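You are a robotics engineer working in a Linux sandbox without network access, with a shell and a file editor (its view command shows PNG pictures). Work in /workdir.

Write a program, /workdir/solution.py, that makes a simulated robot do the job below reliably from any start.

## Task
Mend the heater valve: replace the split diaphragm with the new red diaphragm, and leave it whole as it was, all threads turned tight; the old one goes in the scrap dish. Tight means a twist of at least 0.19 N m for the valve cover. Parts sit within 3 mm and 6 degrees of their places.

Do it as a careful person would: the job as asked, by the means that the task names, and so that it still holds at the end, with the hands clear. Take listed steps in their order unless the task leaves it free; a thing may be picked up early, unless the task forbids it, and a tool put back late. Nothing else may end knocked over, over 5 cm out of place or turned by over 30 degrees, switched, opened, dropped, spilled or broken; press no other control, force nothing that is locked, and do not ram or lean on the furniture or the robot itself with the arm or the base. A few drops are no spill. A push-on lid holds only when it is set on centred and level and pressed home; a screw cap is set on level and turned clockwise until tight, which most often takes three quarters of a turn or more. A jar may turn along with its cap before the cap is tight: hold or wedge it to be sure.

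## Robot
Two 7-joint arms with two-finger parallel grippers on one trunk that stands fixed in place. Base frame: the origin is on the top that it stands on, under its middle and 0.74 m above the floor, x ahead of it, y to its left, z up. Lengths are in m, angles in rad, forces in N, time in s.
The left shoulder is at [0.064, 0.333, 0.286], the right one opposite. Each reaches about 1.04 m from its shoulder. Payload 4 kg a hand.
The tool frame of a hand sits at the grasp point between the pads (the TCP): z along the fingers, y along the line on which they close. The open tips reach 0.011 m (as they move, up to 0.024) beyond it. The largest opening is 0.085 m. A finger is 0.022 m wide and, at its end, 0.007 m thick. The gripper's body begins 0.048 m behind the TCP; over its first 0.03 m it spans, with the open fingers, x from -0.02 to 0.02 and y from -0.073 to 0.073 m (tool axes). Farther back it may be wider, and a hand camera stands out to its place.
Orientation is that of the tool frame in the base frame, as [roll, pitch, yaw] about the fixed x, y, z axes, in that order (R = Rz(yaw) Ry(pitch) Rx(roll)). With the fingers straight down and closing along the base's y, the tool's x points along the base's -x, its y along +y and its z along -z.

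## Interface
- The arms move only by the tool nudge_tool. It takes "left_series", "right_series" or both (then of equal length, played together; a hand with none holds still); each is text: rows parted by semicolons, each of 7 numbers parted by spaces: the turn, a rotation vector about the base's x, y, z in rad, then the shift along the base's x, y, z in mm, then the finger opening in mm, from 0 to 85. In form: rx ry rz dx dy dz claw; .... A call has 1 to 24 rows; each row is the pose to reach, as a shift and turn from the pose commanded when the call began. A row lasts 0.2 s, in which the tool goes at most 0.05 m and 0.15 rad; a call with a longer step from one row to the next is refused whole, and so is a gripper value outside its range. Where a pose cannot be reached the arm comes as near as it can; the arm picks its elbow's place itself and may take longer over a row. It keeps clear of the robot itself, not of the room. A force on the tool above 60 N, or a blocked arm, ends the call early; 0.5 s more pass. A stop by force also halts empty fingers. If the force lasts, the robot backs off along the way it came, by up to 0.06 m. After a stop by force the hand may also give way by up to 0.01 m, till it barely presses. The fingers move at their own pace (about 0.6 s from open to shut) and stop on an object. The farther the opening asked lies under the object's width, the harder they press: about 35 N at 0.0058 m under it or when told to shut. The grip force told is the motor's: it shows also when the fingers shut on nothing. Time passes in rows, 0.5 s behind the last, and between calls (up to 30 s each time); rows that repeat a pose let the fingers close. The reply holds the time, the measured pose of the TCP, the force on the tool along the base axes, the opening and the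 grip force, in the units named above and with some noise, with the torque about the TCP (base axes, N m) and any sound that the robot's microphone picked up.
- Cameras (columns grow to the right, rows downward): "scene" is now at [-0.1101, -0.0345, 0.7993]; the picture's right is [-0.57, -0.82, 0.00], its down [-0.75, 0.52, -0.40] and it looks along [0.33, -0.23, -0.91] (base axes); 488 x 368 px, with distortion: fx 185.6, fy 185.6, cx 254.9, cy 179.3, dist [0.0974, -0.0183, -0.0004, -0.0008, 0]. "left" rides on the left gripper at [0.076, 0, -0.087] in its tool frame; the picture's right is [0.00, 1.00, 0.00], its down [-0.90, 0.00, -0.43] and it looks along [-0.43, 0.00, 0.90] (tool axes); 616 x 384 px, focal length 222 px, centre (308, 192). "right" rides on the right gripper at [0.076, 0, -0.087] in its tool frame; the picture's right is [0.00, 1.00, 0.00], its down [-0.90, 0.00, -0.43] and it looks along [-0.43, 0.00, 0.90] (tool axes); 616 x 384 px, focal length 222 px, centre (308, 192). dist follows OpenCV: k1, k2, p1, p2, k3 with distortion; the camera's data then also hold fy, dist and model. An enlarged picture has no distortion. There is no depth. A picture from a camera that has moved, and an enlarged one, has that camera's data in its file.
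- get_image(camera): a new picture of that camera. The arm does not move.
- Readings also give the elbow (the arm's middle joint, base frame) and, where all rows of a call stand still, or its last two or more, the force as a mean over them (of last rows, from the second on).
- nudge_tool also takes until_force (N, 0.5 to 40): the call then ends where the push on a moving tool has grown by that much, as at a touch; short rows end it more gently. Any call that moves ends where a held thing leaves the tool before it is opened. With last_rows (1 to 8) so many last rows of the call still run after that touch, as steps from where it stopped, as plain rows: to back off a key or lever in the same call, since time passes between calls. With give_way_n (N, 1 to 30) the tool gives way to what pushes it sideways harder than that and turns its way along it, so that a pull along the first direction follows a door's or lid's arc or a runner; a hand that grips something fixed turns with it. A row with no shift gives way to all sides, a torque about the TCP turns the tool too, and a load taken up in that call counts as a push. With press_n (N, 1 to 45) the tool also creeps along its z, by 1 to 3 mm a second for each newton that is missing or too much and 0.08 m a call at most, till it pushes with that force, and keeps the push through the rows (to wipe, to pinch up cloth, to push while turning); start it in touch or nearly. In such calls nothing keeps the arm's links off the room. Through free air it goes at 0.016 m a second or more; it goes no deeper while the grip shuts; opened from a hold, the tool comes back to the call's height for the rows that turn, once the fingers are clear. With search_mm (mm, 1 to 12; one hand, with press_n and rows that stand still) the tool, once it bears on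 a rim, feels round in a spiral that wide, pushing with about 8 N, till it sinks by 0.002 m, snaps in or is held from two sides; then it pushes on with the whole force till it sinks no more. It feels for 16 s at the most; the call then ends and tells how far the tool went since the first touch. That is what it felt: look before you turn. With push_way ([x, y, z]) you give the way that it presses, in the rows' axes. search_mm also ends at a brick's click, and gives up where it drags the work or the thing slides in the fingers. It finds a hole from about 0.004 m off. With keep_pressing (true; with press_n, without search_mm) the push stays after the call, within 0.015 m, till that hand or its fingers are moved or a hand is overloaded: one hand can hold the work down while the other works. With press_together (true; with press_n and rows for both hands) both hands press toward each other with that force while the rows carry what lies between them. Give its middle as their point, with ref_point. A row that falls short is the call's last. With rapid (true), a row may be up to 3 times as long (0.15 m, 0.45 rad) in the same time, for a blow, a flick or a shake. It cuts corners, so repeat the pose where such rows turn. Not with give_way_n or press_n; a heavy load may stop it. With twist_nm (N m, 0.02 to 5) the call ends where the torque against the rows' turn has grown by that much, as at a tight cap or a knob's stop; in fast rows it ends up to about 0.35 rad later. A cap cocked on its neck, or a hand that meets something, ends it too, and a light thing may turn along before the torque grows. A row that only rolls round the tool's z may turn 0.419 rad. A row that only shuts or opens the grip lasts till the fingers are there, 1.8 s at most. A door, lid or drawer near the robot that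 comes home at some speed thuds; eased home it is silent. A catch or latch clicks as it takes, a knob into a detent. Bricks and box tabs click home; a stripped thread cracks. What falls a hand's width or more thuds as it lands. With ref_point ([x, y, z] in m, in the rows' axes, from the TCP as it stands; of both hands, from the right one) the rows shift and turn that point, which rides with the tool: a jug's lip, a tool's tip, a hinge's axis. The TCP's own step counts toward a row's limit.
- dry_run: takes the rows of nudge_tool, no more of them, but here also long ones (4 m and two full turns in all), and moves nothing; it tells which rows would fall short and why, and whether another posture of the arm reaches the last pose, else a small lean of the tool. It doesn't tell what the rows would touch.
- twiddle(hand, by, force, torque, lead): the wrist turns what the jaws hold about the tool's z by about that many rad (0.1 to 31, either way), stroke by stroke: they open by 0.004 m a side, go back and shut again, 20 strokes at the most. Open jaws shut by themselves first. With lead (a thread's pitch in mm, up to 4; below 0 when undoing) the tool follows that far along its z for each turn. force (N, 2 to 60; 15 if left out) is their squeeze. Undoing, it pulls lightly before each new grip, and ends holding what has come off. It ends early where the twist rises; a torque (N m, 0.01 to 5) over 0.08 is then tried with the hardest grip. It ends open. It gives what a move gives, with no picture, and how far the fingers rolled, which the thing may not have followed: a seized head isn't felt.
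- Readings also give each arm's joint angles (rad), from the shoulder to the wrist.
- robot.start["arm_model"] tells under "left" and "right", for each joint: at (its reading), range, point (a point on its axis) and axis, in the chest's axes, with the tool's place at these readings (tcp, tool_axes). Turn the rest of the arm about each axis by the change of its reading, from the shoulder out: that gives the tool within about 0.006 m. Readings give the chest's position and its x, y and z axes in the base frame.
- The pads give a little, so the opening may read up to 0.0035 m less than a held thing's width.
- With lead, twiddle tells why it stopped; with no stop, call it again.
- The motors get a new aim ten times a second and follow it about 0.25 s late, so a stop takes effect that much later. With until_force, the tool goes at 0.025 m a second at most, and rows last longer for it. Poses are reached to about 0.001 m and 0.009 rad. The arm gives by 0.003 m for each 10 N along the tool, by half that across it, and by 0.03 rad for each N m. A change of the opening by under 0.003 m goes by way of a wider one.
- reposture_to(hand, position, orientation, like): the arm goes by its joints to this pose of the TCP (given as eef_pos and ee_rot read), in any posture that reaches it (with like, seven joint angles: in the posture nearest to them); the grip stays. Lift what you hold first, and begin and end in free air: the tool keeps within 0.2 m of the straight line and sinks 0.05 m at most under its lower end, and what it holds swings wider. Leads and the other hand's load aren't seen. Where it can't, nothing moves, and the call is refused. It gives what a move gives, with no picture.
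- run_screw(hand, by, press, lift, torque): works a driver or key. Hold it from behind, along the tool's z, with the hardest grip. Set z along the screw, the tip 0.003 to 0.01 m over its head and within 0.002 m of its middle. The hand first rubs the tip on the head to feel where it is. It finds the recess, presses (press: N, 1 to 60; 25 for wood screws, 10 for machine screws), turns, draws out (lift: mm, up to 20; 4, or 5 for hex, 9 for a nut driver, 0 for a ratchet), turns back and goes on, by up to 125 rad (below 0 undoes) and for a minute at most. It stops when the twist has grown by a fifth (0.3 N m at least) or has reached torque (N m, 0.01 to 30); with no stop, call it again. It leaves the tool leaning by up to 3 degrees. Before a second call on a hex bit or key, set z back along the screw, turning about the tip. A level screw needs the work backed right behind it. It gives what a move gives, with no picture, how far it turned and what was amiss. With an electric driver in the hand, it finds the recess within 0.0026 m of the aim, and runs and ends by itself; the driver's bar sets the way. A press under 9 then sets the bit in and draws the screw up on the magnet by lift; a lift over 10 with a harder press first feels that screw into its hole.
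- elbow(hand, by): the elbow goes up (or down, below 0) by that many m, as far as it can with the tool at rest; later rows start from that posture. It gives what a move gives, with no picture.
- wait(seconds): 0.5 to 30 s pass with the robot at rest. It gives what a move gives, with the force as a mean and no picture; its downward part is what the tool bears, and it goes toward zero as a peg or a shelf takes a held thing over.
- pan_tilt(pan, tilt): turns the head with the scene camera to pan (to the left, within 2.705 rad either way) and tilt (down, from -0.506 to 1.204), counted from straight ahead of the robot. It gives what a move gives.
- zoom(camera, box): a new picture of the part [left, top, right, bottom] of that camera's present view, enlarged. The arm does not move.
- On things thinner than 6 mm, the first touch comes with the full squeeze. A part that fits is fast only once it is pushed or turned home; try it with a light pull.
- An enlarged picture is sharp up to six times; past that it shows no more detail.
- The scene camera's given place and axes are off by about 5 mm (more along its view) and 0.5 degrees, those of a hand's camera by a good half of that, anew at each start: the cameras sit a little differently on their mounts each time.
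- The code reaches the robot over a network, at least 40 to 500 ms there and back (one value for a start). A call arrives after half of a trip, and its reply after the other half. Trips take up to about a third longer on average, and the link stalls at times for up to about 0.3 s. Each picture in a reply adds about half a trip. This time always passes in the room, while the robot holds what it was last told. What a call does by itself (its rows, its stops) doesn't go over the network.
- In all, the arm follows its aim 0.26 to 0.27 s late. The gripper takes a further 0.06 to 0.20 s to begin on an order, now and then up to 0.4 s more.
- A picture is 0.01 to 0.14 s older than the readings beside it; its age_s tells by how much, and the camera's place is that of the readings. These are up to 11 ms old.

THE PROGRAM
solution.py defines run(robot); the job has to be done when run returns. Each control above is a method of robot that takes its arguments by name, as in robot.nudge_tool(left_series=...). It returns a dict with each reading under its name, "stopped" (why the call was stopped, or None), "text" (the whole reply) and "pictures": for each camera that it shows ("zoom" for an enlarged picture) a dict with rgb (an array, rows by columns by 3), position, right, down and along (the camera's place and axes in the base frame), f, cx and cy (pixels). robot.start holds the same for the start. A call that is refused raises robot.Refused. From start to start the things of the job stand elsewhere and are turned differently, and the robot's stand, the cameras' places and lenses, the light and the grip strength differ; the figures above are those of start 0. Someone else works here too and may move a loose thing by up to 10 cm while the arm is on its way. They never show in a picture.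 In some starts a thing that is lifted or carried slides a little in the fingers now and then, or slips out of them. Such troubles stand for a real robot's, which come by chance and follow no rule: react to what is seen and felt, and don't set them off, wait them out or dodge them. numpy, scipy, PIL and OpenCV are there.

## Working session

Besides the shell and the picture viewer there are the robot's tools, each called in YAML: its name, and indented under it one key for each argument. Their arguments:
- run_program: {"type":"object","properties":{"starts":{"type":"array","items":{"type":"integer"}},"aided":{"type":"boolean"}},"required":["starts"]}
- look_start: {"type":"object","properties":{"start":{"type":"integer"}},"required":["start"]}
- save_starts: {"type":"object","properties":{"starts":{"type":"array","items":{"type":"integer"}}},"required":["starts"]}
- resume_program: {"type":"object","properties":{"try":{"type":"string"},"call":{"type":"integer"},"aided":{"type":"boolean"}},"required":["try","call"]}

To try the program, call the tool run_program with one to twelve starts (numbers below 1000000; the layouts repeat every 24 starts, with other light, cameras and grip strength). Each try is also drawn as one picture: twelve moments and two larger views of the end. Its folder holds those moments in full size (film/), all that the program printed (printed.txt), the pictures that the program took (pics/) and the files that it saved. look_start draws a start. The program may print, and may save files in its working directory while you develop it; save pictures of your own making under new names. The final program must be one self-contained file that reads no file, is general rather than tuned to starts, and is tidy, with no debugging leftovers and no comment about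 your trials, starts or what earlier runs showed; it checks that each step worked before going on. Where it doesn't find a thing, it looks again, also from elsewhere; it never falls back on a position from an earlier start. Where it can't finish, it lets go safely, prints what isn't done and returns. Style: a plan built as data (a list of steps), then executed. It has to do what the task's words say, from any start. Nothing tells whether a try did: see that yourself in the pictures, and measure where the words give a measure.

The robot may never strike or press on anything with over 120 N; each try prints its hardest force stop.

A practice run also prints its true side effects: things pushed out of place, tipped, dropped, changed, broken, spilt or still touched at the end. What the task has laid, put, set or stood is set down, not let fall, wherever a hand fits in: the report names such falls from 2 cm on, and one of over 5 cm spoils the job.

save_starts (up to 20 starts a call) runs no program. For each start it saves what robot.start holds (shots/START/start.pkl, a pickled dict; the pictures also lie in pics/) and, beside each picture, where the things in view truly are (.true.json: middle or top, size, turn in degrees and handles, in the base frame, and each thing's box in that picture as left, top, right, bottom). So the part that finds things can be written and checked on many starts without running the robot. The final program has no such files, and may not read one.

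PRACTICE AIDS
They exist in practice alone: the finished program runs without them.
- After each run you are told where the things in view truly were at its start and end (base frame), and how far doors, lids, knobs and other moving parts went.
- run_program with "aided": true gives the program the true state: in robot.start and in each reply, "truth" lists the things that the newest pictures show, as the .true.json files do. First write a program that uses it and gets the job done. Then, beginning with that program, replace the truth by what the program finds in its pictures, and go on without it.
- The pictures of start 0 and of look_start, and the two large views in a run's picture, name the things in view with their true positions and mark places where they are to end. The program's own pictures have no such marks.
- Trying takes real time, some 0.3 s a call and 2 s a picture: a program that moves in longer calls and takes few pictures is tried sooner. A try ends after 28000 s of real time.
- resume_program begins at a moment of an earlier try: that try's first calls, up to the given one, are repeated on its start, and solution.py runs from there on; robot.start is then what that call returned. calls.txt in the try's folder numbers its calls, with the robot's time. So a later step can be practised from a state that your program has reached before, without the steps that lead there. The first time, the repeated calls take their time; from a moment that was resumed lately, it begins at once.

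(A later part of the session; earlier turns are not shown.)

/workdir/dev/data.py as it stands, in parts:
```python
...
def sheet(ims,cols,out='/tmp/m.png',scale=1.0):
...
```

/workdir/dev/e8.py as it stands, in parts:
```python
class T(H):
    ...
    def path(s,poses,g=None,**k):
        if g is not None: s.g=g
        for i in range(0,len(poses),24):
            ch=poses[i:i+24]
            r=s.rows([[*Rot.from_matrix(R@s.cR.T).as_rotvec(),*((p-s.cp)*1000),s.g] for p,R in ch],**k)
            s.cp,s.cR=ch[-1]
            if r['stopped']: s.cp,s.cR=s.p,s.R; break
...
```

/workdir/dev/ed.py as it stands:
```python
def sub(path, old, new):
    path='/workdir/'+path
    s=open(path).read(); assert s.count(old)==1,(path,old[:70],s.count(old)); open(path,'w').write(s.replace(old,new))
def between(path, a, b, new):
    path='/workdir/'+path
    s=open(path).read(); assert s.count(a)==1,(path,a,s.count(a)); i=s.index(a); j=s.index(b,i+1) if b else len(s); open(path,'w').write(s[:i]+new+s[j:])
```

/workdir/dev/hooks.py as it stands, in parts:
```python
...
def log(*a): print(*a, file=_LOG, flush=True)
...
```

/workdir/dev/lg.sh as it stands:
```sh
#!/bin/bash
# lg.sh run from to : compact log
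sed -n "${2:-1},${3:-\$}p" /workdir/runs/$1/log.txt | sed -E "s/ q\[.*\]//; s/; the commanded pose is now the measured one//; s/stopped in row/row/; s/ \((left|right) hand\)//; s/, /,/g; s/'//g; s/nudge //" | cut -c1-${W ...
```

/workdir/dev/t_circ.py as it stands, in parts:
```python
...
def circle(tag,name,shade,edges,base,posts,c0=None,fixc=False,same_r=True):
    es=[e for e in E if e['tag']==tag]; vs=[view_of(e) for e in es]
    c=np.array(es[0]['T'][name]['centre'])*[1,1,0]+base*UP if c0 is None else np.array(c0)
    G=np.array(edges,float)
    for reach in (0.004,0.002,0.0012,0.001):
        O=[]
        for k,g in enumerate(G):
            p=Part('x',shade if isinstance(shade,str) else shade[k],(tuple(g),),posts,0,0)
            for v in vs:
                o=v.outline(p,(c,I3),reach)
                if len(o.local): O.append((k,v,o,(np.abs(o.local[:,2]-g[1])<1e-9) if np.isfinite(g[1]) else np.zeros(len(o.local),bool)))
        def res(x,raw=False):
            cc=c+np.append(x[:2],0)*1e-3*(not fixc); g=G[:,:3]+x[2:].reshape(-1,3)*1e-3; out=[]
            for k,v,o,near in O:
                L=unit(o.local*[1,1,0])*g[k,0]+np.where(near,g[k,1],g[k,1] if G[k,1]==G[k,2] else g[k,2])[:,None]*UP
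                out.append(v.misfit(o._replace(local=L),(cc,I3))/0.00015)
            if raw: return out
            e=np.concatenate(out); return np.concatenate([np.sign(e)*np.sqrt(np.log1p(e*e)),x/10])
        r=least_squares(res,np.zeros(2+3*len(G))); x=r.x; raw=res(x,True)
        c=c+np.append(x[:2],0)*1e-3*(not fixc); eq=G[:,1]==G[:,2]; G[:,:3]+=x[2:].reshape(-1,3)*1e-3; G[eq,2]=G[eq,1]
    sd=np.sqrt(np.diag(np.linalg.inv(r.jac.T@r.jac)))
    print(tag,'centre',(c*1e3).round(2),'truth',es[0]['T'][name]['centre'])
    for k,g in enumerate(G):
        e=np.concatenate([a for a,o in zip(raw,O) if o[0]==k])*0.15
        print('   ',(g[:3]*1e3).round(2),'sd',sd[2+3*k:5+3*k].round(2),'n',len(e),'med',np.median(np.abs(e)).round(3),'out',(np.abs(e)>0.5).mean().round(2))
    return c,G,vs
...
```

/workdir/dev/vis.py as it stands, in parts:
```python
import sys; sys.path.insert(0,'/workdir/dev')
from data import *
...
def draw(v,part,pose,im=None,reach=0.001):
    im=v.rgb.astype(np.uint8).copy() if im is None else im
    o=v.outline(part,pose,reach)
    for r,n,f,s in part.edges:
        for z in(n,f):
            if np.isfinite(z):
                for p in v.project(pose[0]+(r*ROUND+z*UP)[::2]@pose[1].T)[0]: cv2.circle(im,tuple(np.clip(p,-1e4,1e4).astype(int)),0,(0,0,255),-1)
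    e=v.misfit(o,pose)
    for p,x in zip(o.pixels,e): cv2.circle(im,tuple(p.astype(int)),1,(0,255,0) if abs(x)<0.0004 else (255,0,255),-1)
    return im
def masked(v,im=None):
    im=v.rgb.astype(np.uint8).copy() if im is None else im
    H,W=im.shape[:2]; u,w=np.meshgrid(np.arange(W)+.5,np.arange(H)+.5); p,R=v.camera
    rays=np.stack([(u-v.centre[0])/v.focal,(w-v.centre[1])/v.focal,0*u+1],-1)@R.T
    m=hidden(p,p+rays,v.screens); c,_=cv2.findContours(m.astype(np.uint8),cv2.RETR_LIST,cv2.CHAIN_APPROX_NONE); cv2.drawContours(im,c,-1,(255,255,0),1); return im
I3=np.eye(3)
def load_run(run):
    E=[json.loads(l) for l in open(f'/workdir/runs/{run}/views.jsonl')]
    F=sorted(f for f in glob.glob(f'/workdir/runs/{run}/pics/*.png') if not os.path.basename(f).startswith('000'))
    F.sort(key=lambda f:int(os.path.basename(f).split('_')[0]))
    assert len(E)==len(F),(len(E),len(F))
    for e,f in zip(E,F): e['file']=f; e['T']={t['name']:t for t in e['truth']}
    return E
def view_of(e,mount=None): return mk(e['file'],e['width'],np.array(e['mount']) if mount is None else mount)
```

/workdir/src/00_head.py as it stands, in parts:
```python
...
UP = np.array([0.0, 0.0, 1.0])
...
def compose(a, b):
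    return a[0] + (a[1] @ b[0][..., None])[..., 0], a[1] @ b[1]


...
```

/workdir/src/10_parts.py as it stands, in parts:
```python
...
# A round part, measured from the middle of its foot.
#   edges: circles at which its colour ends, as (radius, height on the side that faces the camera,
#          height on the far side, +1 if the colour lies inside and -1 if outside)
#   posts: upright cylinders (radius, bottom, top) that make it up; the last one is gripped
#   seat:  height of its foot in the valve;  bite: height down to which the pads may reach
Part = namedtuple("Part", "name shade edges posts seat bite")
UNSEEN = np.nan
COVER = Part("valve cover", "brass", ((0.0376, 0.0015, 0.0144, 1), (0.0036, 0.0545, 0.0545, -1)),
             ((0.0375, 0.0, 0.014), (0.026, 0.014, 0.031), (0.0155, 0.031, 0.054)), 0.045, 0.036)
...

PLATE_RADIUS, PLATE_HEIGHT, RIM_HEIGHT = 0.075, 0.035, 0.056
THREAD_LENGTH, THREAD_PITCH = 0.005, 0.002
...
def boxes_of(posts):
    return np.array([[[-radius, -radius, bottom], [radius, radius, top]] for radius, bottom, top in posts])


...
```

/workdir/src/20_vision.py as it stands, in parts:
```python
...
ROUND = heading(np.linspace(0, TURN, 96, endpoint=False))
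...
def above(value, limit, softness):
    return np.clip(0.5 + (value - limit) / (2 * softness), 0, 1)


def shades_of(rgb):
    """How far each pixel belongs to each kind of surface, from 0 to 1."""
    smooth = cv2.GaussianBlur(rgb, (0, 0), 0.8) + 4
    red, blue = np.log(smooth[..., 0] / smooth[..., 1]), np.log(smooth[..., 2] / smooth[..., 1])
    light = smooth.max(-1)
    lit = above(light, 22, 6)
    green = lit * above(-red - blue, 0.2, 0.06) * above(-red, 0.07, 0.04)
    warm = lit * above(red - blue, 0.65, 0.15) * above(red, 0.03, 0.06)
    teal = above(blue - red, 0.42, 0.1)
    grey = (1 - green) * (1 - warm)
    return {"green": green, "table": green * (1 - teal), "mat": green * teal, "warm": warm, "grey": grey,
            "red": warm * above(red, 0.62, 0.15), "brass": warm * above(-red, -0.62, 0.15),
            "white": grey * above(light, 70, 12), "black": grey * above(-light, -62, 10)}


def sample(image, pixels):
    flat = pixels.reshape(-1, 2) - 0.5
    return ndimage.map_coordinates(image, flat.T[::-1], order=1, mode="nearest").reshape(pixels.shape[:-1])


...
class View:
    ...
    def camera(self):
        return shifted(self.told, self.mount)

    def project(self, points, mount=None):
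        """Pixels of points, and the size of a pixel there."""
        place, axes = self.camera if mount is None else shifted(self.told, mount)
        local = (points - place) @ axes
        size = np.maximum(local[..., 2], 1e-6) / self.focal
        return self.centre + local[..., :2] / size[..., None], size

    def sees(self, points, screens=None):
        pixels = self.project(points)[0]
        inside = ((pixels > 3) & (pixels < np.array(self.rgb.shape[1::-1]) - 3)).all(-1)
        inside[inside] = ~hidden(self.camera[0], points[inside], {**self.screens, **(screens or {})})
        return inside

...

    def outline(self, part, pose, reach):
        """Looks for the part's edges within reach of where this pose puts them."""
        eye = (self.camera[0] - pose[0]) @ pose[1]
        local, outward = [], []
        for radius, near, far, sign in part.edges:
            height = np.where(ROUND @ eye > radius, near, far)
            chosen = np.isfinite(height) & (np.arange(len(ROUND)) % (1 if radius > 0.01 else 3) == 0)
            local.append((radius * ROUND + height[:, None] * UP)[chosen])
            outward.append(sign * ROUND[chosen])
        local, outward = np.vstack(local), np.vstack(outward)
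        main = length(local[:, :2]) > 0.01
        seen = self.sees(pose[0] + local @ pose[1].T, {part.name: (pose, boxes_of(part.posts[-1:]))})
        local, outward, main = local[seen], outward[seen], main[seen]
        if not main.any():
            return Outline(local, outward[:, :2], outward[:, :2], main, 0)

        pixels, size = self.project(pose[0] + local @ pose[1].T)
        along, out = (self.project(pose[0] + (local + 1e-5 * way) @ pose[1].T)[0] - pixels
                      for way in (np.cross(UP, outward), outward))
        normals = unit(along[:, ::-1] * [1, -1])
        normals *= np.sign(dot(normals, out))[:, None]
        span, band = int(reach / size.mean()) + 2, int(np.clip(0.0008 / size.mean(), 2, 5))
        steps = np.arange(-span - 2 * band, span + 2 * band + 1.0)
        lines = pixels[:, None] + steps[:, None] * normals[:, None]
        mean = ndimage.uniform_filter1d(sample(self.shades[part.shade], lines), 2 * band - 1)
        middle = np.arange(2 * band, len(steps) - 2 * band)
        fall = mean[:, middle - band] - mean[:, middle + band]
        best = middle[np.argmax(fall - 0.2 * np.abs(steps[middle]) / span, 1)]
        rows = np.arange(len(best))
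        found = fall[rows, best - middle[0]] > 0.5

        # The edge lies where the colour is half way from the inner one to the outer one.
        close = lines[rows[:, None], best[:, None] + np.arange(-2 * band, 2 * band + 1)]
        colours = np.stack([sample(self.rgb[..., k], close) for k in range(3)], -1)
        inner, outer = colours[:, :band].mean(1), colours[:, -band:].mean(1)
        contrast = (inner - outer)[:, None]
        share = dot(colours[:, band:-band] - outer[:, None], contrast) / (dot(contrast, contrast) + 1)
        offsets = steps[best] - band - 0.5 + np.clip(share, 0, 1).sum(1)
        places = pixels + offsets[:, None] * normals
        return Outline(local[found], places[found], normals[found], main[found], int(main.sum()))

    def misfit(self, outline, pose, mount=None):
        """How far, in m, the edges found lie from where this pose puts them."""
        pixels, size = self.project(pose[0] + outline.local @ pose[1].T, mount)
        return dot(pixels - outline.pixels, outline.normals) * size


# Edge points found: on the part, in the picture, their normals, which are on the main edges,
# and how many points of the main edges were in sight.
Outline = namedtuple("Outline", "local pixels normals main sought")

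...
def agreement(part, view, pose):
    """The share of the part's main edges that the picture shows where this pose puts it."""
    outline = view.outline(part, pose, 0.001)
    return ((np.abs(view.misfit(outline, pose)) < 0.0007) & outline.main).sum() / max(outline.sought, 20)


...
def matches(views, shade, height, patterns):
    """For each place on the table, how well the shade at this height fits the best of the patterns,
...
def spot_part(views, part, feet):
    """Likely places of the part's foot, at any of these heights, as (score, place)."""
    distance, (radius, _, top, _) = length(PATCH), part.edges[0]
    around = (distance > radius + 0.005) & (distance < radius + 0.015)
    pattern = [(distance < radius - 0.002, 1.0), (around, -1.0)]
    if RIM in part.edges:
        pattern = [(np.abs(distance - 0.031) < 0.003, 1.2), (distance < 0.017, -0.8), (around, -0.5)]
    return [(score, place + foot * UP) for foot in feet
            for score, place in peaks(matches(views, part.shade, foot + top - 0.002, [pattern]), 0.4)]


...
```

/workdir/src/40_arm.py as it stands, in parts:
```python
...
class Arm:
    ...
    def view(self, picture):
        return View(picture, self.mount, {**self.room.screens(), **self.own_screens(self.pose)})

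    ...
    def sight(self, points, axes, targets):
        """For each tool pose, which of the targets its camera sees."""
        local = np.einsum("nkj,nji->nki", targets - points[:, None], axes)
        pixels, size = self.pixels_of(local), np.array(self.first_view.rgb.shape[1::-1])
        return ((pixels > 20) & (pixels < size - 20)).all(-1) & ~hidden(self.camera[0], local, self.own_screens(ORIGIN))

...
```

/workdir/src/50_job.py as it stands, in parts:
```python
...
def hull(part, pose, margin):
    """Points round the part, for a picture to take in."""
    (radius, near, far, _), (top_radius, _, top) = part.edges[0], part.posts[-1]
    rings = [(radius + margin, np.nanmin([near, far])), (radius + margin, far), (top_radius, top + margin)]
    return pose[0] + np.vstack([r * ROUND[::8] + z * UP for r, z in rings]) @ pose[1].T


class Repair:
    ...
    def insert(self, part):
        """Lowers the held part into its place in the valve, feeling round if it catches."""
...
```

```bash
cd /workdir && W=230 dev/lg.sh 017_start39 | sed -n '45,125p'
```

```text
  27 r x1  t60.9 p[350.2,-229.9,150.7] y-68 l0.2 F[-0.7,0.9,0.7] M[0.02,0.01,0.03]  w0.0534 g0.0 
  28 r x10 {until_force: 8} t63.6 p[349.4,-231.0,102.4] y-68 l0.2 F[-0.4,-0.2,0.4] M[0.0,0.01,-0.01]  w0.0534 g0.0 
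  29 zoom right
    fit valve  q0.64 at[350.1,-230.3,-0.3] tilt0.0 err[-0.9,-0.3,-0.3] T0 
  30 r x1  t64.8 p[349.9,-230.9,102.8] y-68 l0.2 F[-0.6,-0.6,-0.5] M[0.03,0.0,0.02]  w0.0534 g0.1 
  31 r x2  t66.2 p[351.1,-230.0,102.9] y-68 l0.2 F[2.9,1.2,0.2] M[0.01,0.06,-0.02]  w0.0322 g36.1 
  32 r x24  t71.7 p[351.2,-229.5,103.4] y14 l-0.3 F[-0.5,0.5,7.0] M[-0.03,0.02,-0.03]  w0.0322 g36.3 
  33 r x24  t77.2 p[350.7,-229.1,103.7] y98 l-0.1 F[-0.4,2.4,5.6] M[-0.03,0.06,-0.03]  w0.0322 g36.3 
  34 r x4  t78.6 p[350.6,-229.2,103.8] y112 l-0.1 F[1.3,0.5,5.1] M[0.01,0.12,-0.05]  w0.0322 g35.5 
  35 r x2  t80.5 p[350.6,-229.2,103.7] y112 l-0.1 F[0.4,-0.2,0.8] M[0.02,0.02,0.07]  w0.0528 g0.1 
  36 r x24  t86.0 p[350.0,-230.1,103.7] y-47 l0.2 F[-0.4,0.1,-0.7] M[-0.02,-0.02,0.02]  w0.0528 g0.1 
  37 r x3  t87.2 p[350.4,-229.9,103.5] y-68 l-0.0 F[0.9,0.2,0.1] M[-0.06,0.03,0.03]  w0.0528 g0.1 
  38 r x2  t89.1 p[351.1,-229.6,104.1] y-67 l0.1 F[1.4,1.9,-0.4] M[0.02,-0.08,-0.02]  w0.0325 g35.8 
  39 r x24  t94.6 p[350.9,-229.9,104.6] y92 l0.1 F[3.0,3.0,0.1] M[-0.05,0.1,-0.05]  w0.0325 g35.1 
  40 r x3  t95.9 p[350.9,-229.9,104.7] y112 l0.1 F[3.5,1.3,0.1] M[-0.02,0.05,-0.03]  w0.0325 g35.9 
  41 r x2  t97.3 p[349.8,-230.4,104.9] y112 l0.1 F[-0.5,-0.5,0.4] M[0.02,-0.01,0.02]  w0.0531 g0.1 
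  42 r x24  t102.8 p[349.6,-230.4,104.7] y-47 l0.3 F[-0.4,0.0,-0.7] M[0.0,-0.02,-0.03]  w0.0531 g0.0 
  43 r x3  t104.0 p[349.8,-230.0,104.8] y-68 l0.3 F[0.8,0.0,-0.4] M[0.01,-0.02,0.0]  w0.0531 g0.1 
  44 r x2  t105.5 p[351.2,-229.7,104.9] y-67 l0.3 F[2.2,3.1,-0.2] M[0.0,-0.06,-0.01]  w0.0326 g36.0 
  45 r x24  t111.0 p[351.1,-230.1,106.1] y92 l0.0 F[3.0,1.3,-0.2] M[-0.04,0.07,-0.06]  w0.0326 g35.9 
  46 r x3  t112.2 p[351.1,-230.1,106.2] y112 l-0.0 F[3.8,2.0,0.2] M[-0.04,0.08,-0.02]  w0.0326 g35.9 
  47 r x2  t114.1 p[351.2,-230.0,106.1] y112 l-0.0 F[-0.5,-0.9,-0.3] M[0.0,0.0,0.01]  w0.0526 g0.0 
  48 r x24  t119.6 p[349.6,-230.1,105.4] y-47 l0.2 F[-0.2,0.1,0.5] M[0.01,-0.01,0.0]  w0.0526 g0.0 
  49 r x3  t120.8 p[350.3,-230.6,105.5] y-68 l0.3 F[-0.9,-0.3,0.0] M[0.02,0.0,0.05]  w0.0526 g0.1 
  50 r x2  t122.3 p[351.6,-230.0,105.7] y-68 l0.2 F[2.6,1.3,0.6] M[0.0,-0.01,0.0]  w0.0323 g36.2 
  51 r x24  t127.8 p[351.4,-229.3,106.9] y92 l0.1 F[2.5,2.5,-0.1] M[-0.06,0.08,-0.07]  w0.0323 g35.6 
  52 r x3  t129.0 p[351.3,-229.4,107.0] y112 l0.1 F[2.8,2.4,1.2] M[-0.02,0.06,0.0]  w0.0323 g35.6 
  53 r x2  t130.3 p[349.9,-230.1,106.9] y112 l0.1 F[0.1,0.0,0.3] M[0.02,-0.02,-0.01]  w0.0529 g0.0 
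  54 r x24  t135.8 p[349.8,-230.4,106.7] y-47 l0.1 F[0.7,0.4,0.1] M[-0.07,0.0,0.02]  w0.0529 g0.2 
  55 r x3  t137.0 p[349.8,-230.4,106.6] y-67 l0.1 F[-0.3,0.2,0.5] M[-0.02,0.01,-0.01]  w0.0529 g0.0 
  56 r x2  t138.5 p[351.7,-229.7,106.9] y-68 l0.1 F[3.0,0.8,0.7] M[-0.03,0.02,0.01]  w0.0323 g35.7 
  57 r x24  t143.9 p[351.4,-229.4,107.8] y92 l-0.1 F[4.0,2.8,0.9] M[-0.03,0.07,-0.03]  w0.0323 g35.4 
  58 r x3  t145.2 p[350.9,-229.7,108.0] y112 l-0.0 F[2.6,1.4,1.1] M[0.04,-0.07,-0.01]  w0.0323 g35.8 
  59 r x13 {until_force: 5} t148.5 p[350.0,-231.1,113.4] y112 l0.0 F[0.1,-0.3,0.2] M[0.02,0.0,0.01]  w0.0323 g35.9 
  60 r x7 {until_force: 9} t150.6 p[349.9,-230.1,125.6] y112 l-0.0 F[0.7,0.3,-1.3] M[0.01,-0.01,-0.02]  w0.0323 g35.7 
  61 r x6  t152.4 p[349.6,-230.5,190.1] y112 l0.0 F[-0.1,-1.2,-2.7] M[-0.01,-0.03,0.01] foot[349.8,-230.4,132.3] w0.0323 g35.7 
== put the cover aside
  62 get_image right
    free_place  -> [ 0.278 -0.402  0.   ] 0.4s
  63 r x20  t158.0 p[278.0,-402.4,89.5] y75 l0.3 F[-0.7,0.8,-1.7] M[0.0,0.0,0.01] foot[277.7,-402.6,31.7] w0.0323 g35.9 
  64 zoom right
    fit valve cover hand q0.63 at[276.2,-405.7,33.0] tilt4.3 err[-1.8,-3.7,1.0] T0 inhand[-3.3,-0.7,56.5] a-4.0
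    fit valve cover hand q0.88 at[276.7,-403.8,32.5] tilt7.4 err[-1.3,-1.8,0.5] T0 inhand[-1.4,-0.7,57.0] a7.7
  65 r x7 {until_force: 4} t160.6 p[281.1,-393.6,63.8] y75 l7.7 F[0.3,0.1,-2.4] M[-0.02,0.0,-0.01] foot[278.3,-402.2,7.5] w0.0323 g35.8 
  66 r x14 {until_force: 3} t162.3 p[280.9,-393.7,62.3] y75 l7.7 F[0.1,-0.2,-2.6] M[0.0,0.0,0.02] foot[278.1,-402.3,6.0] w0.0323 g35.8 STOP row 5: the force on the tool changed by as much as was asked; the commanded pose now lies 
    lower -0.006 -> 0.006030549092961614 0.0s
!! Trouble(the valve cover met something before the place where it was to stand) [put_aside,set_aside,set_down]
  67 r x3  t163.5 p[280.6,-393.1,88.5] y75 l7.7 F[0.1,0.9,-1.1] M[0.0,0.01,-0.02] foot[277.7,-401.7,32.2] w0.0323 g35.5 
== put the cover aside
  68 get_image right
    free_place  -> [ 0.166 -0.162  0.008] 0.4s
  69 r x24  t169.9 p[167.2,-152.3,89.4] y82 l7.8 F[0.1,0.3,-1.7] M[-0.02,0.02,0.01] foot[164.9,-161.2,33.2] w0.0323 g35.7 
  70 zoom right
    fit valve cover hand q0.92 at[165.3,-159.6,32.4] tilt6.5 err[-1.7,-3.6,0.4] T7 inhand[0.4,-0.6,57.5] a14.3
  71 r x5 {until_force: 4} t172.2 p[168.1,-148.5,72.7] y82 l14.1 F[0.1,-0.4,-1.0] M[0.06,0.02,-0.04] foot[165.4,-161.9,16.8] w0.0323 g35.5 STOP row 5: the force on the tool changed by as much as was asked; the commanded pose now l
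!! Trouble(the valve cover met something before the place where it was to stand) [put_aside,set_aside,set_down]
  72 r x2  t173.3 p[168.1,-147.9,86.4] y82 l14.0 F[1.1,-0.8,-1.5] M[0.03,0.02,0.0] foot[165.4,-161.2,30.5] w0.0323 g35.7 
== put the cover aside
  73 get_image right
    free_place  -> [ 0.23  -0.322  0.   ] 0.4s
  74 r x14  t177.6 p[244.4,-322.3,86.2] y0 l14.1 F[0.3,0.5,-2.5] M[-0.01,-0.01,-0.01] foot[230.7,-321.9,30.3] w0.0323 g36.0 
  75 zoom right
    fit valve cover hand q0.90 at[231.7,-322.9,29.6] tilt3.7 err[-5.3,-0.9,0.6] T12 inhand[1.5,0.3,58.0] a17.8
  76 r x6 {until_force: 4} t180.0 p[245.7,-321.9,65.5] y0 l17.6 F[-0.2,0.8,-1.9] M[-0.03,-0.03,0.02] foot[229.6,-322.4,9.8] w0.0323 g35.4 STOP row 6: the force on the tool changed by as much as was asked; the commanded pose now li
!! Trouble(the valve cover met something before the place where it was to stand) [put_aside,set_aside,set_down]
  77 r x2  t181.1 p[246.8,-321.3,85.6] y0 l17.5 F[-0.1,0.0,-1.2] M[-0.01,-0.04,-0.02] foot[230.7,-321.8,29.8] w0.0323 g35.4 
== put the cover aside
  78 get_image right
    free_place  -> [ 0.278 -0.37   0.   ] 0.3s
  79 r x5  t183.5 p[295.3,-373.6,84.5] y-15 l17.6 F[0.7,0.2,-1.6] M[0.02,-0.02,-0.02] foot[279.6,-369.8,28.8] w0.0323 g35.6 
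  80 zoom right
    fit valve cover hand q0.87 at[280.9,-370.3,28.9] tilt2.0 err[-6.1,0.7,0.9] T14 inhand[2.7,0.5,57.5] a19.6
  81 r x6 {until_force: 4} t185.9 p[294.8,-373.2,65.1] y-15 l19.3 F[1.0,0.4,-2.1] M[0.0,-0.01,-0.02] foot[278.8,-369.4,9.9] w0.0322 g35.8 STOP row 6: the force on the tool changed by as much as was asked; the commanded pose now li
!! Trouble(the valve cover met something before the place where it was to stand) [put_aside,set_aside,set_down]
  82 r x2  t186.9 p[294.5,-373.2,84.7] y-15 l19.2 F[-0.2,-0.4,-1.3] M[0.01,-0.03,-0.02] foot[278.6,-369.4,29.5] w0.0322 g36.1 
== put the cover aside
  83 get_image right
    free_place  -> [ 0.278 -0.37   0.   ] 0.3s
  84 r x1  t188.6 p[294.0,-374.3,84.2] y-15 l19.8 F[0.3,1.0,-2.0] M[0.01,-0.01,0.02] foot[277.5,-370.3,29.2] w0.0322 g36.0 
  85 zoom right
    fit valve cover hand q0.87 at[277.9,-370.4,29.1] tilt0.1 err[-7.1,1.6,1.1] T16 inhand[3.1,0.5,57.4] a19.9
```

```bash
cd /workdir && cat dev/data.py && cat > dev/t_h.py <<'E'
from vis import *
ims=[]
for run,n in (('017_start39',None),('017_start38',None)):
    E=load_run(run)
    es=[e for e in E if e['held']=='valve cover' and 'zoom' in e['file']]
    for e in es[:2]:
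        v=view_of(e); tool=[np.array(x) for x in e['tool']]; ih=[np.array(x) for x in e['in_hand']]
        pose=compose(tool,ih); print(e['n'],e['file'],pose[0],e['T']['valve cover'])
        ims.append(masked(v,draw(v,COVER,pose,reach=0.003)))
sheet(ims,2)
E
cd dev && python t_h.py
```

```text
import json,glob,os,pickle,numpy as np
from PIL import Image
np.set_printoptions(precision=4,suppress=True,linewidth=200)
def pic(path):
    d=json.load(open(path[:-4]+'.json')); d['rgb']=np.array(Image.open(path).convert('RGB')); return d
LAY={}
def layout(s):
    s%=24
    if s not in LAY:
        T={}
        for c in('scene','left','right'):
            for t in json.load(open(f'/workdir/shots/{s}/pics/000_{c}.true.json'))['things']: T[t['name']]=t
        for f in glob.glob(f'/workdir/runs/013_start{s+24}/printed.txt'):
            l=open(f).read().strip().split('\n')[-1]
            if l.startswith('TRUTH'):
                for k,v in json.loads(l[6:]).items(): T.setdefault(k,v)
        LAY[s]=T
    return LAY[s]
def start(s): return pickle.load(open(f'/workdir/shots/{s}/start.pkl','rb'))
def proj(v,P):
    d=np.asarray(P)-v['position']; z=d@v['along']
    return np.stack([v['cx']+v['f']*(d@v['right'])/z, v['cy']+v['f']*(d@v['down'])/z],-1), z
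def sheet(ims,cols,out='/tmp/m.png',scale=1.0):
    import cv2
    ims=[cv2.resize(i,None,fx=scale,fy=scale,interpolation=cv2.INTER_AREA) if scale!=1 else i for i in ims]
    h=max(i.shape[0] for i in ims); w=max(i.shape[1] for i in ims)
    M=np.zeros((h*((len(ims)+cols-1)//cols),w*cols,3),np.uint8)
    for j,i in enumerate(ims):
        if i.ndim==2: i=np.dstack([i]*3)
        M[j//cols*h:j//cols*h+i.shape[0],j%cols*w:j%cols*w+i.shape[1]]=i
    Image.fromarray(M).save(out)
64 /workdir/runs/017_start39/pics/083_zoom.png [ 0.2777 -0.4026  0.0317] {'name': 'valve cover', 'centre': [0.278, -0.402, 0.059], 'size': [0.075, 0.075, 0.054], 'yaw': 108.0, 'tilt': 0, 'foot_top_z': [0.032, 0.086]}
70 /workdir/runs/017_start39/pics/091_zoom.png [ 0.1649 -0.1612  0.0332] {'name': 'valve cover', 'centre': [0.167, -0.156, 0.059], 'size': [0.075, 0.075, 0.054], 'yaw': 116.0, 'tilt': 7, 'foot_top_z': [0.026, 0.092]}
65 /workdir/runs/017_start38/pics/084_zoom.png [ 0.5661 -0.4172  0.0314] {'name': 'valve cover', 'centre': [0.566, -0.417, 0.06], 'size': [0.075, 0.075, 0.054], 'yaw': 120.0, 'tilt': 0, 'foot_top_z': [0.033, 0.087]}
72 /workdir/runs/017_start38/pics/093_zoom.png [ 0.2148 -0.4035  0.0324] {'name': 'valve cover', 'centre': [0.223, -0.404, 0.051], 'size': [0.075, 0.075, 0.054], 'yaw': 38.0, 'tilt': 9, 'foot_top_z': [0.016, 0.086]}
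```

View /tmp/m.png

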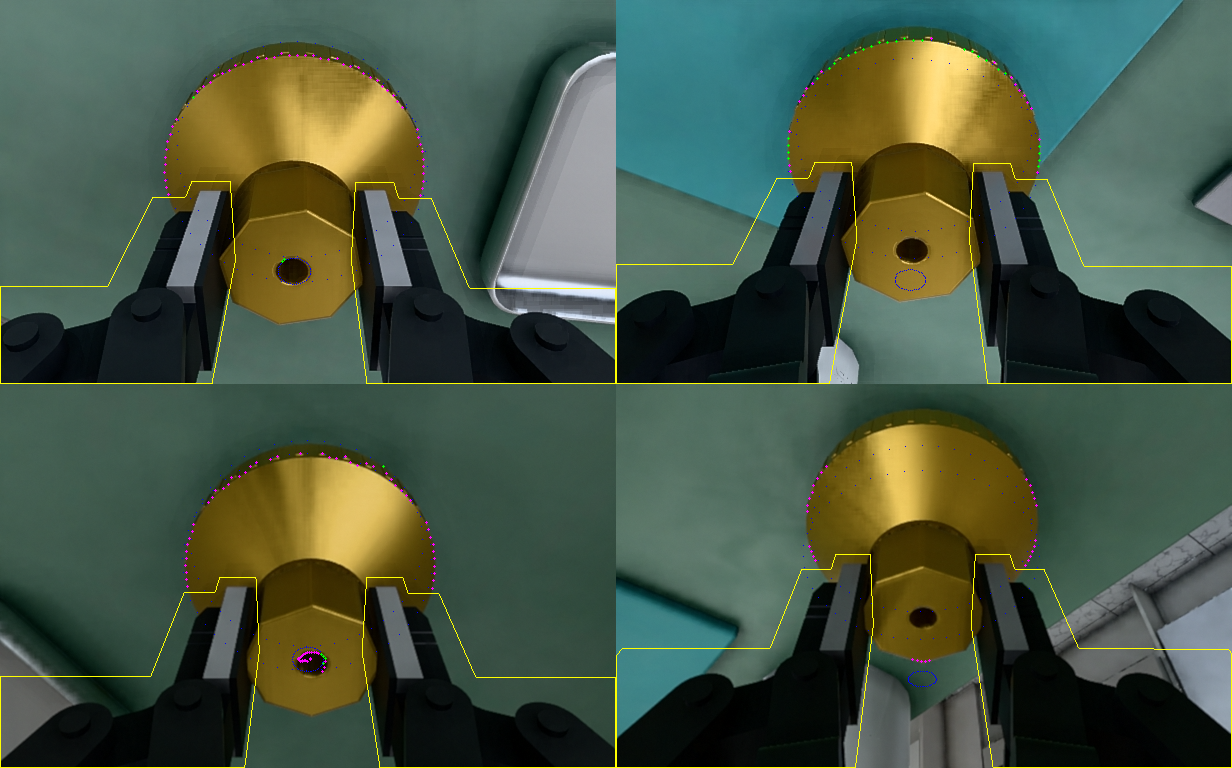

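```bash
cd /workdir && cat > dev/t_h.py <<'E'
from vis import *
ims=[]
def add(run,n):
    E=load_run(run); e=[e for e in E if e['n']==n][0]; v=view_of(e)
    s=cv2.GaussianBlur(v.rgb,(0,0),0.8)+4; blue=np.log(s[...,2]/s[...,1]); red=np.log(s[...,0]/s[...,1])
    ims.append(v.rgb.astype(np.uint8)); ims.append(cv2.applyColorMap(np.clip(-blue*200,0,255).astype(np.uint8),cv2.COLORMAP_JET)[...,::-1].copy())
    ims.append(cv2.applyColorMap(np.clip((np.log(s.max(-1))-2)*72,0,255).astype(np.uint8),cv2.COLORMAP_JET)[...,::-1].copy())
for run in ('017_start37','017_start38','017_start39'):
    E=load_run(run); print(run,[(e['n'],e['held'] and e['held'][:5],e['file'].split('_')[-1][0]) for e in E])
add('017_start39',70); add('017_start39',29); add('017_start38',65); add('017_start39',22 if 0 else [e['n'] for e in load_run('017_start39') if 'zoom' in e['file']][2])
sheet(ims,3,scale=0.75)
E
cd dev && python t_h.py
```

```text
017_start37 [(4, None, 'l'), (6, None, 'l'), (8, None, 'l'), (10, None, 'r'), (12, None, 'r'), (14, None, 'r'), (16, None, 'z'), (18, None, 'z'), (20, None, 'z'), (22, None, 'z'), (24, None, 'z'), (26, None, 'z'), (29, None, 'z'), (69, 'valve', 'l'), (71, 'valve', 'z'), (77, None, 'z'), (80, None, 'z'), (85, 'push ', 'l'), (87, 'push ', 'z'), (93, None, 'z'), (96, None, 'z'), (105, None, 'z'), (107, None, 'z'), (110, None, 'z'), (112, None, 'z'), (115, None, 'z'), (122, 'split', 'l'), (124, 'split', 'z'), (129, None, 'l'), (131, None, 'z'), (134, None, 'z'), (140, 'red d', 'z'), (142, 'red d', 'z'), (150, None, 'z'), (152, None, 'z'), (155, None, 'z'), (159, None, 'z'), (160, None, 'l'), (162, None, 'z'), (165, None, 'z'), (171, 'push ', 'z'), (173, 'push ', 'z'), (179, None, 'z'), (181, None, 'z'), (183, None, 'z'), (186, None, 'z'), (193, 'valve', 'z'), (195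, 'valve', 'z'), (205, None, 'z'), (207, None, 'z'), (210, None, 'z'), (218, None, 'z'), (221, None, 'z'), (229, None, 'z'), (232, None, 'z'), (238, 'valve', 'z'), (240, 'valve', 'z'), (284, None, 'z')]
017_start38 [(4, None, 'l'), (6, None, 'l'), (8, None, 'l'), (10, None, 'r'), (12, None, 'r'), (14, None, 'r'), (16, None, 'z'), (18, None, 'z'), (20, None, 'z'), (22, None, 'z'), (24, None, 'z'), (26, None, 'z'), (29, None, 'z'), (62, 'valve', 'r'), (65, 'valve', 'z'), (69, 'valve', 'r'), (72, 'valve', 'z'), (76, 'valve', 'r'), (78, 'valve', 'z'), (81, 'valve', 'r'), (84, 'valve', 'z'), (87, 'valve', 'r'), (89, 'valve', 'z'), (92, 'valve', 'r'), (94, 'valve', 'z'), (97, 'valve', 'r')]
017_start39 [(4, None, 'l'), (6, None, 'l'), (8, None, 'l'), (10, None, 'r'), (12, None, 'r'), (14, None, 'r'), (16, None, 'z'), (18, None, 'z'), (20, None, 'z'), (22, None, 'z'), (24, None, 'z'), (26, None, 'z'), (29, None, 'z'), (62, 'valve', 'r'), (64, 'valve', 'z'), (68, 'valve', 'r'), (70, 'valve', 'z'), (73, 'valve', 'r'), (75, 'valve', 'z'), (78, 'valve', 'r'), (80, 'valve', 'z'), (83, 'valve', 'r'), (85, 'valve', 'z'), (88, 'valve', 'r'), (90, 'valve', 'z'), (93, 'valve', 'r')]
```

View /tmp/m.png

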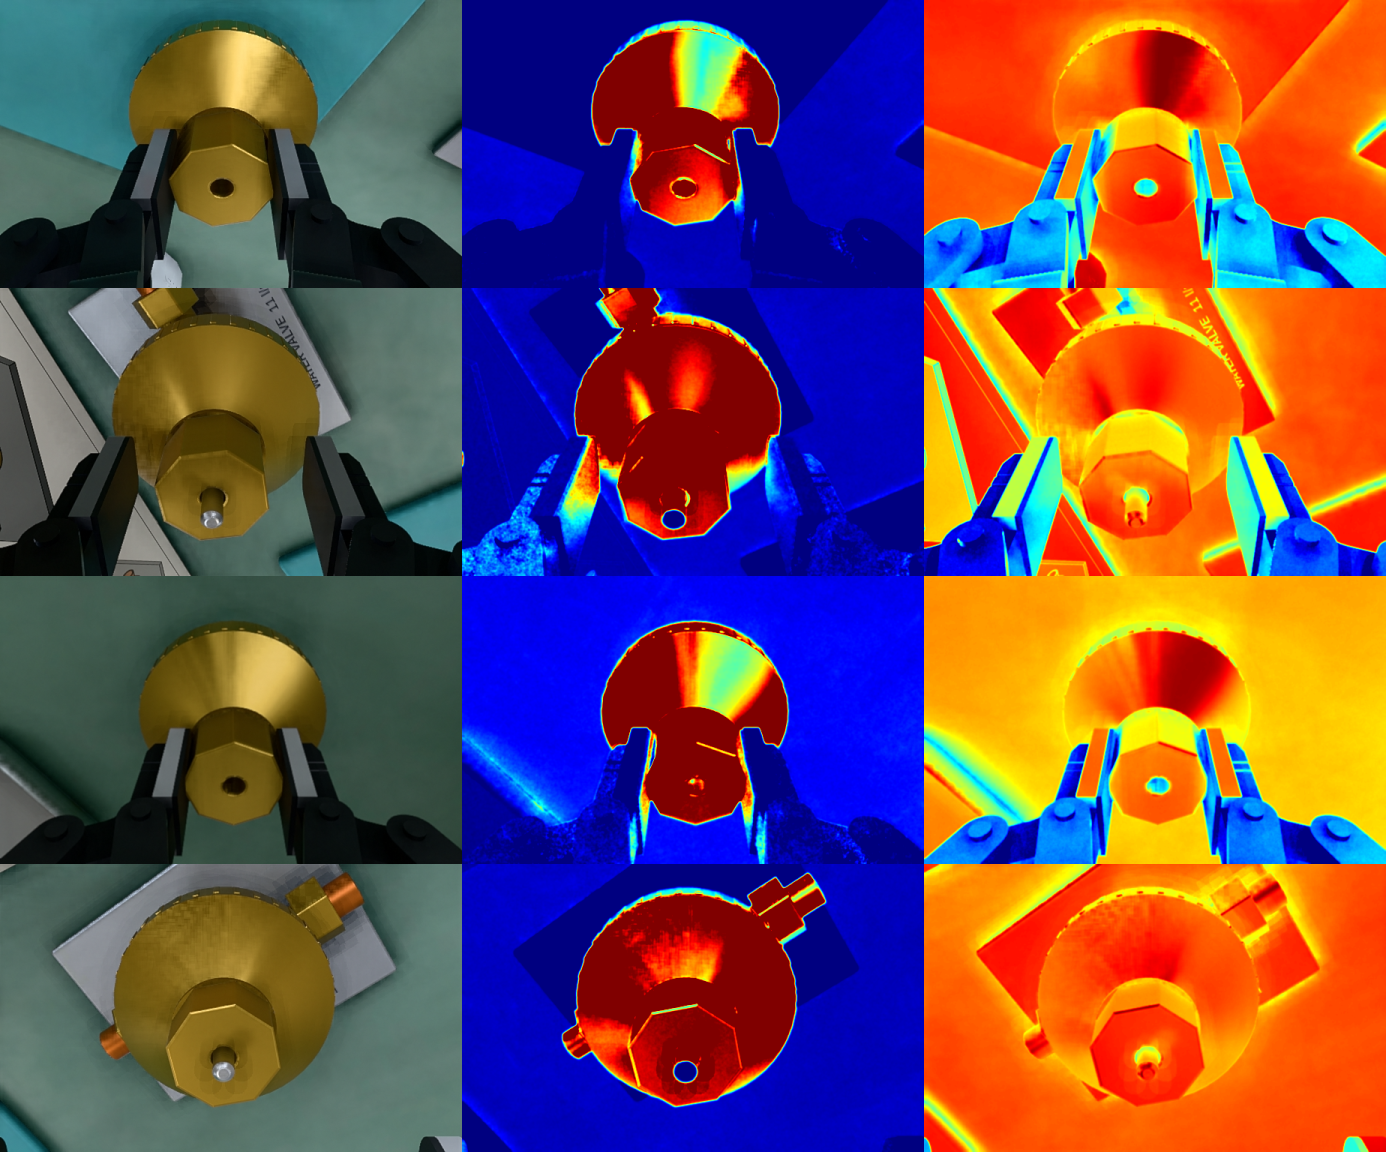

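```bash
cd /workdir && cat > /tmp/e.py <<'E'
import sys; sys.path.insert(0,'/workdir/dev')
from ed import *
sub('src/10_parts.py','''#   edges: circles at which its colour ends, as (radius, height on the side that faces the camera,
#          height on the far side, +1 if the colour lies inside and -1 if outside)
''','''#   edges: circles at which a shade ends, as (shade, radius, height on the side that faces the
#          camera, height on the far side, +1 if the shade lies inside and -1 if outside)
''')
between('src/10_parts.py','Part = namedtuple','PLATE_RADIUS,','''Part = namedtuple("Part", "name edges posts seat bite")
UNSEEN = np.nan

COVER = Part("valve cover", (("brass", 0.0376, 0.0015, 0.0144, 1), ("light", 0.0036, 0.054, 0.054, -1)),
             ((0.0375, 0.0, 0.014), (0.026, 0.014, 0.031), (0.0155, 0.031, 0.054)), 0.045, 0.036)
PIN = Part("push pin", (("white", 0.01845, 0.0027, 0.0027, 1),),
           ((0.0185, 0.0, 0.003), (0.0105, 0.003, 0.019), (0.003, 0.019, 0.056)), 0.053, 0.023)
NEW = Part("red diaphragm", (("red", 0.028, 0.0024, 0.005, 1),),
           ((0.028, 0.0, 0.005), (0.007, 0.005, 0.018)), 0.050, 0.0075)
OLD = NEW._replace(name="split diaphragm", edges=(("black", *NEW.edges[0][1:]),))

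# The shut valve is known by its cover and the pin's tip, the open one by its rim and what lies within.
SHUT = Part("valve", (("brass", 0.0376, 0.046, 0.0596, 1), ("brass", 0.003, UNSEEN, 0.1076, -1)),
            ((0.0375, 0.0, 0.076), (0.0155, 0.076, 0.099)), None, None)
RIM = ("brass", 0.0332, UNSEEN, 0.056, 1)
EMPTY = Part("valve", (RIM, ("brass", 0.02165, 0.051, 0.051, -1)), ((0.035, 0.0, 0.05), (0.007, 0.05, 0.068)), None, None)
WORN = EMPTY._replace(edges=(RIM, ("brass", 0.02845, 0.0546, 0.0549, -1)))
MENDED = EMPTY._replace(edges=(RIM, ("brass", 0.029, 0.0562, 0.0545, -1)))
DISH = Part("scrap dish", None, ((0.072, 0.0, 0.02),), None, None)

''')
sub('src/20_vision.py','''    grey = (1 - green) * (1 - warm)
''','''    grey = (1 - green) * (1 - warm)
    brass = above(light, 14, 4) * above(-blue, 0.4, 0.14) * above(-red, -0.62, 0.15)
''')
sub('src/20_vision.py','''"brass": warm * above(-red, -0.62, 0.15),''','''"brass": brass, "light": np.log(light),''')
between('src/20_vision.py','    def outline(self','        pixels, size = self.project(pose[0] + local @ pose[1].T)\n        along','''    def outline(self, part, pose, reach):
        """Looks for the part's edges within reach of where this pose puts them."""
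        eye = (self.camera[0] - pose[0]) @ pose[1]
        local, outward, shades = [], [], []
        for shade, radius, near, far, sign in part.edges:
            height = np.where(ROUND @ eye > radius, near, far)
            chosen = np.isfinite(height) & (np.arange(len(ROUND)) % (1 if radius > 0.01 else 4) == 0)
            local.append((radius * ROUND + height[:, None] * UP)[chosen])
            outward.append(sign * ROUND[chosen])
            shades += [shade] * chosen.sum()
        local, outward = np.vstack(local), np.vstack(outward)
        seen = self.sees(pose[0] + local @ pose[1].T, {part.name: (pose, boxes_of(part.posts[-1:]))})
        local, outward, shades = local[seen], outward[seen], np.array(shades)[seen]
        if not seen.any():
            return Outline(local, outward[:, :2], outward[:, :2], 0)

''')
sub('src/20_vision.py','''        mean = ndimage.uniform_filter1d(sample(self.shades[part.shade], lines), 2 * band - 1)
''','''        values = sum(sample(self.shades[shade], lines) * (shades == shade)[:, None] for shade in set(shades))
        mean = ndimage.uniform_filter1d(values, 2 * band - 1)
''')
sub('src/20_vision.py','normals[found], main[found], int(main.sum()))','normals[found], len(found))')
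sub('src/20_vision.py','''# Edge points found: on the part, in the picture, their normals, which are on the main edges,
# and how many points of the main edges were in sight.
Outline = namedtuple("Outline", "local pixels normals main sought")''','''# Edge points found: on the part, in the picture, their normals, and how many points were in sight.
Outline = namedtuple("Outline", "local pixels normals sought")''')
sub('src/20_vision.py',"part's main edges that","part's edges that")
sub('src/20_vision.py','((np.abs(view.misfit(outline, pose)) < 0.0007) & outline.main).sum()','(np.abs(view.misfit(outline, pose)) < 0.0007).sum()')
sub('src/20_vision.py','distance, (radius, _, top, _) =','distance, (shade, radius, _, top, _) =')
sub('src/20_vision.py','matches(views, part.shade, foot','matches(views, shade, foot')
sub('src/50_job.py','(radius, near, far, _), (top_radius','(_, radius, near, far, _), (top_radius')
sub('dev/vis.py','for r,n,f,s in part.edges','for _,r,n,f,s in part.edges')
sub('dev/t_circ.py',"Part('x',shade if isinstance(shade,str) else shade[k],(tuple(g),),posts,0,0)","Part('x',((shade if isinstance(shade,str) else shade[k],*g),),posts,0,0)")
E
python /tmp/e.py; cd dev; cat > t_c2.py <<'E'
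from t_circ import *
print(sorted(set(e['tag'] for e in E)))
c,G,vs=circle('cover','valve cover',['brass','light'],[e[1:] for e in COVER.edges],0.0,COVER.posts)
P=COVER._replace(edges=tuple((s,*g) for s,g in zip(['brass','light'],G)))
ims=[draw(v,P,(c,I3)) for v in vs[:3]]
for tag,name,part in (('valve empty','heater valve',EMPTY),('valve old','heater valve',WORN),('valve red','heater valve',MENDED)):
    c,G,vs=circle(tag,name,'brass',[e[1:] for e in part.edges],0,part.posts); P=part._replace(edges=tuple(('brass',*g) for g in G)); ims+=[draw(v,P,(c,I3)) for v in vs[:3]]
sheet(ims,3,scale=0.75)
E
python t_c2.py
```

```text
['', 'cover', 'down push pin', 'down red diaphragm', 'down valve cover', 'hand push pin', 'hand red diaphragm', 'hand valve cover', 'old', 'pin', 'red', 'valve empty', 'valve old', 'valve pin', 'valve red']
cover centre [454.24 334.26   0.  ] truth [0.454, 0.335, 0.027]
    [37.84  1.74 14.09] sd [0.03 0.19 0.09] n 219 med 0.128 out 0.01
    [ 3.45 54.62 54.62] sd [ 0.02  0.05 10.  ] n 118 med 0.178 out 0.03
valve empty centre [324.28 202.07   0.  ] truth [0.325, 0.203, 0.028]
    [33.33   nan 55.91] sd [ 0.04 10.    0.07] n 257 med 0.138 out 0.16Traceback (most recent call last):
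  File "/workdir/dev/t_c2.py", line 7, in <module>
    c,G,vs=circle(tag,name,'brass',[e[1:] for e in part.edges],0,part.posts); P=part._replace(edges=tuple(('brass',*g) for g in G)); ims+=[draw(v,P,(c,I3)) for v in vs[:3]]
           ~~~~~~^^^^^^^^^^^^^^^^^^^^^^^^^^^^^^^^^^^^^^^^^^^^^^^^^^^^^^^^^^^
  File "/workdir/dev/t_circ.py", line 26, in circle
    e=np.concatenate([a for a,o in zip(raw,O) if o[0]==k])*0.15
      ~~~~~~~~~~~~~~^^^^^^^^^^^^^^^^^^^^^^^^^^^^^^^^^^^^^^
ValueError: need at least one array to concatenate
```

View /tmp/m.png

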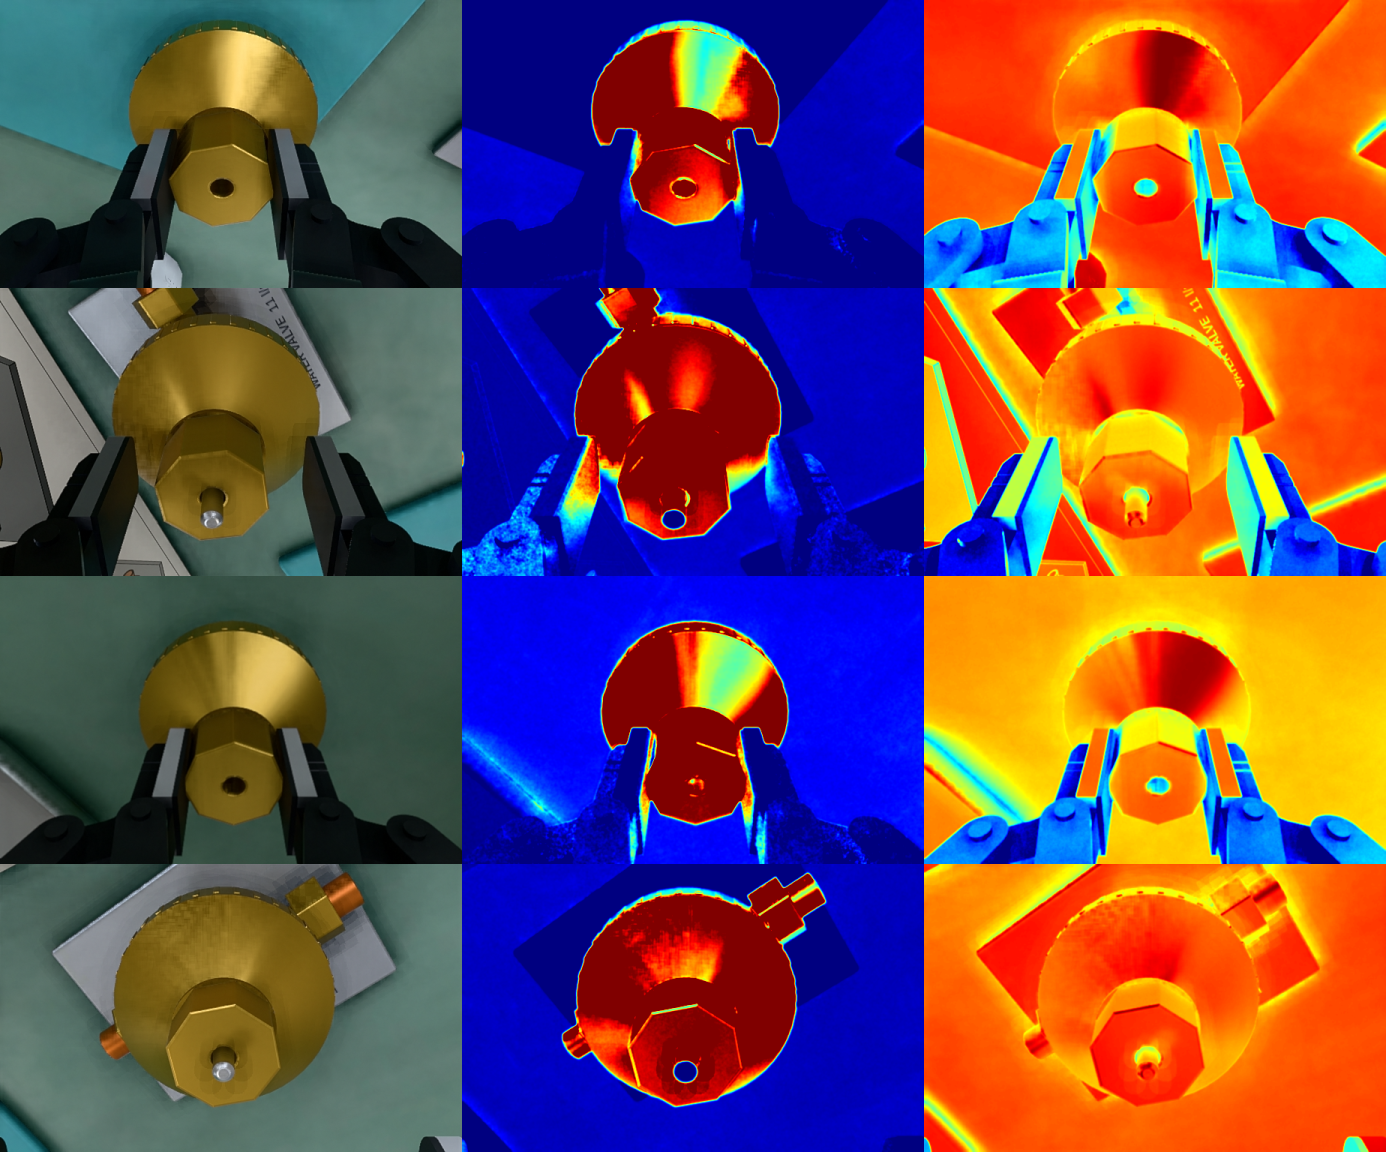

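```bash
cd /workdir && sed -i 's/("brass", 0.02165, 0.051, 0.051, -1)/("light", 0.02165, 0.051, 0.051, -1)/' src/10_parts.py; cd dev; cat > t_c2.py <<'E'
from t_circ import *
ims=[]
for tag,name,part in (('cover','valve cover',COVER),('valve empty','heater valve',EMPTY),('valve old','heater valve',WORN),('valve red','heater valve',MENDED)):
    S=[e[0] for e in part.edges]
    c,G,vs=circle(tag,name,S,[e[1:] for e in part.edges],0,part.posts); P=part._replace(edges=tuple((s,*g) for s,g in zip(S,G))); ims+=[draw(v,P,(c,I3)) for v in vs[:3]]
sheet(ims,3,scale=0.75)
E
python t_c2.py
```

```text
cover centre [454.24 334.26   0.  ] truth [0.454, 0.335, 0.027]
    [37.84  1.74 14.09] sd [0.03 0.19 0.09] n 219 med 0.128 out 0.01
    [ 3.45 54.62 54.62] sd [ 0.02  0.05 10.  ] n 118 med 0.178 out 0.03
valve empty centre [324.37 202.06   0.  ] truth [0.325, 0.203, 0.028]
    [33.31   nan 55.97] sd [ 0.04 10.    0.08] n 257 med 0.16 out 0.13
    [21.66 51.06 51.06] sd [ 0.01  0.04 10.  ] n 382 med 0.14 out 0.05
valve old centre [324.37 202.23   0.  ] truth [0.325, 0.203, 0.028]
    [33.2  nan 56. ] sd [ 0.04 10.    0.07] n 256 med 0.084 out 0.12
    [28.38 54.61 53.78] sd [0.03 0.14 0.09] n 311 med 0.327 out 0.41
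valve red centre [323.74 201.7    0.  ] truth [0.324, 0.202, 0.028]
    [33.15   nan 56.34] sd [ 0.04 10.    0.08] n 255 med 0.124 out 0.11
    [29.27 56.81 54.2 ] sd [0.02 0.09 0.07] n 478 med 0.217 out 0.25
```

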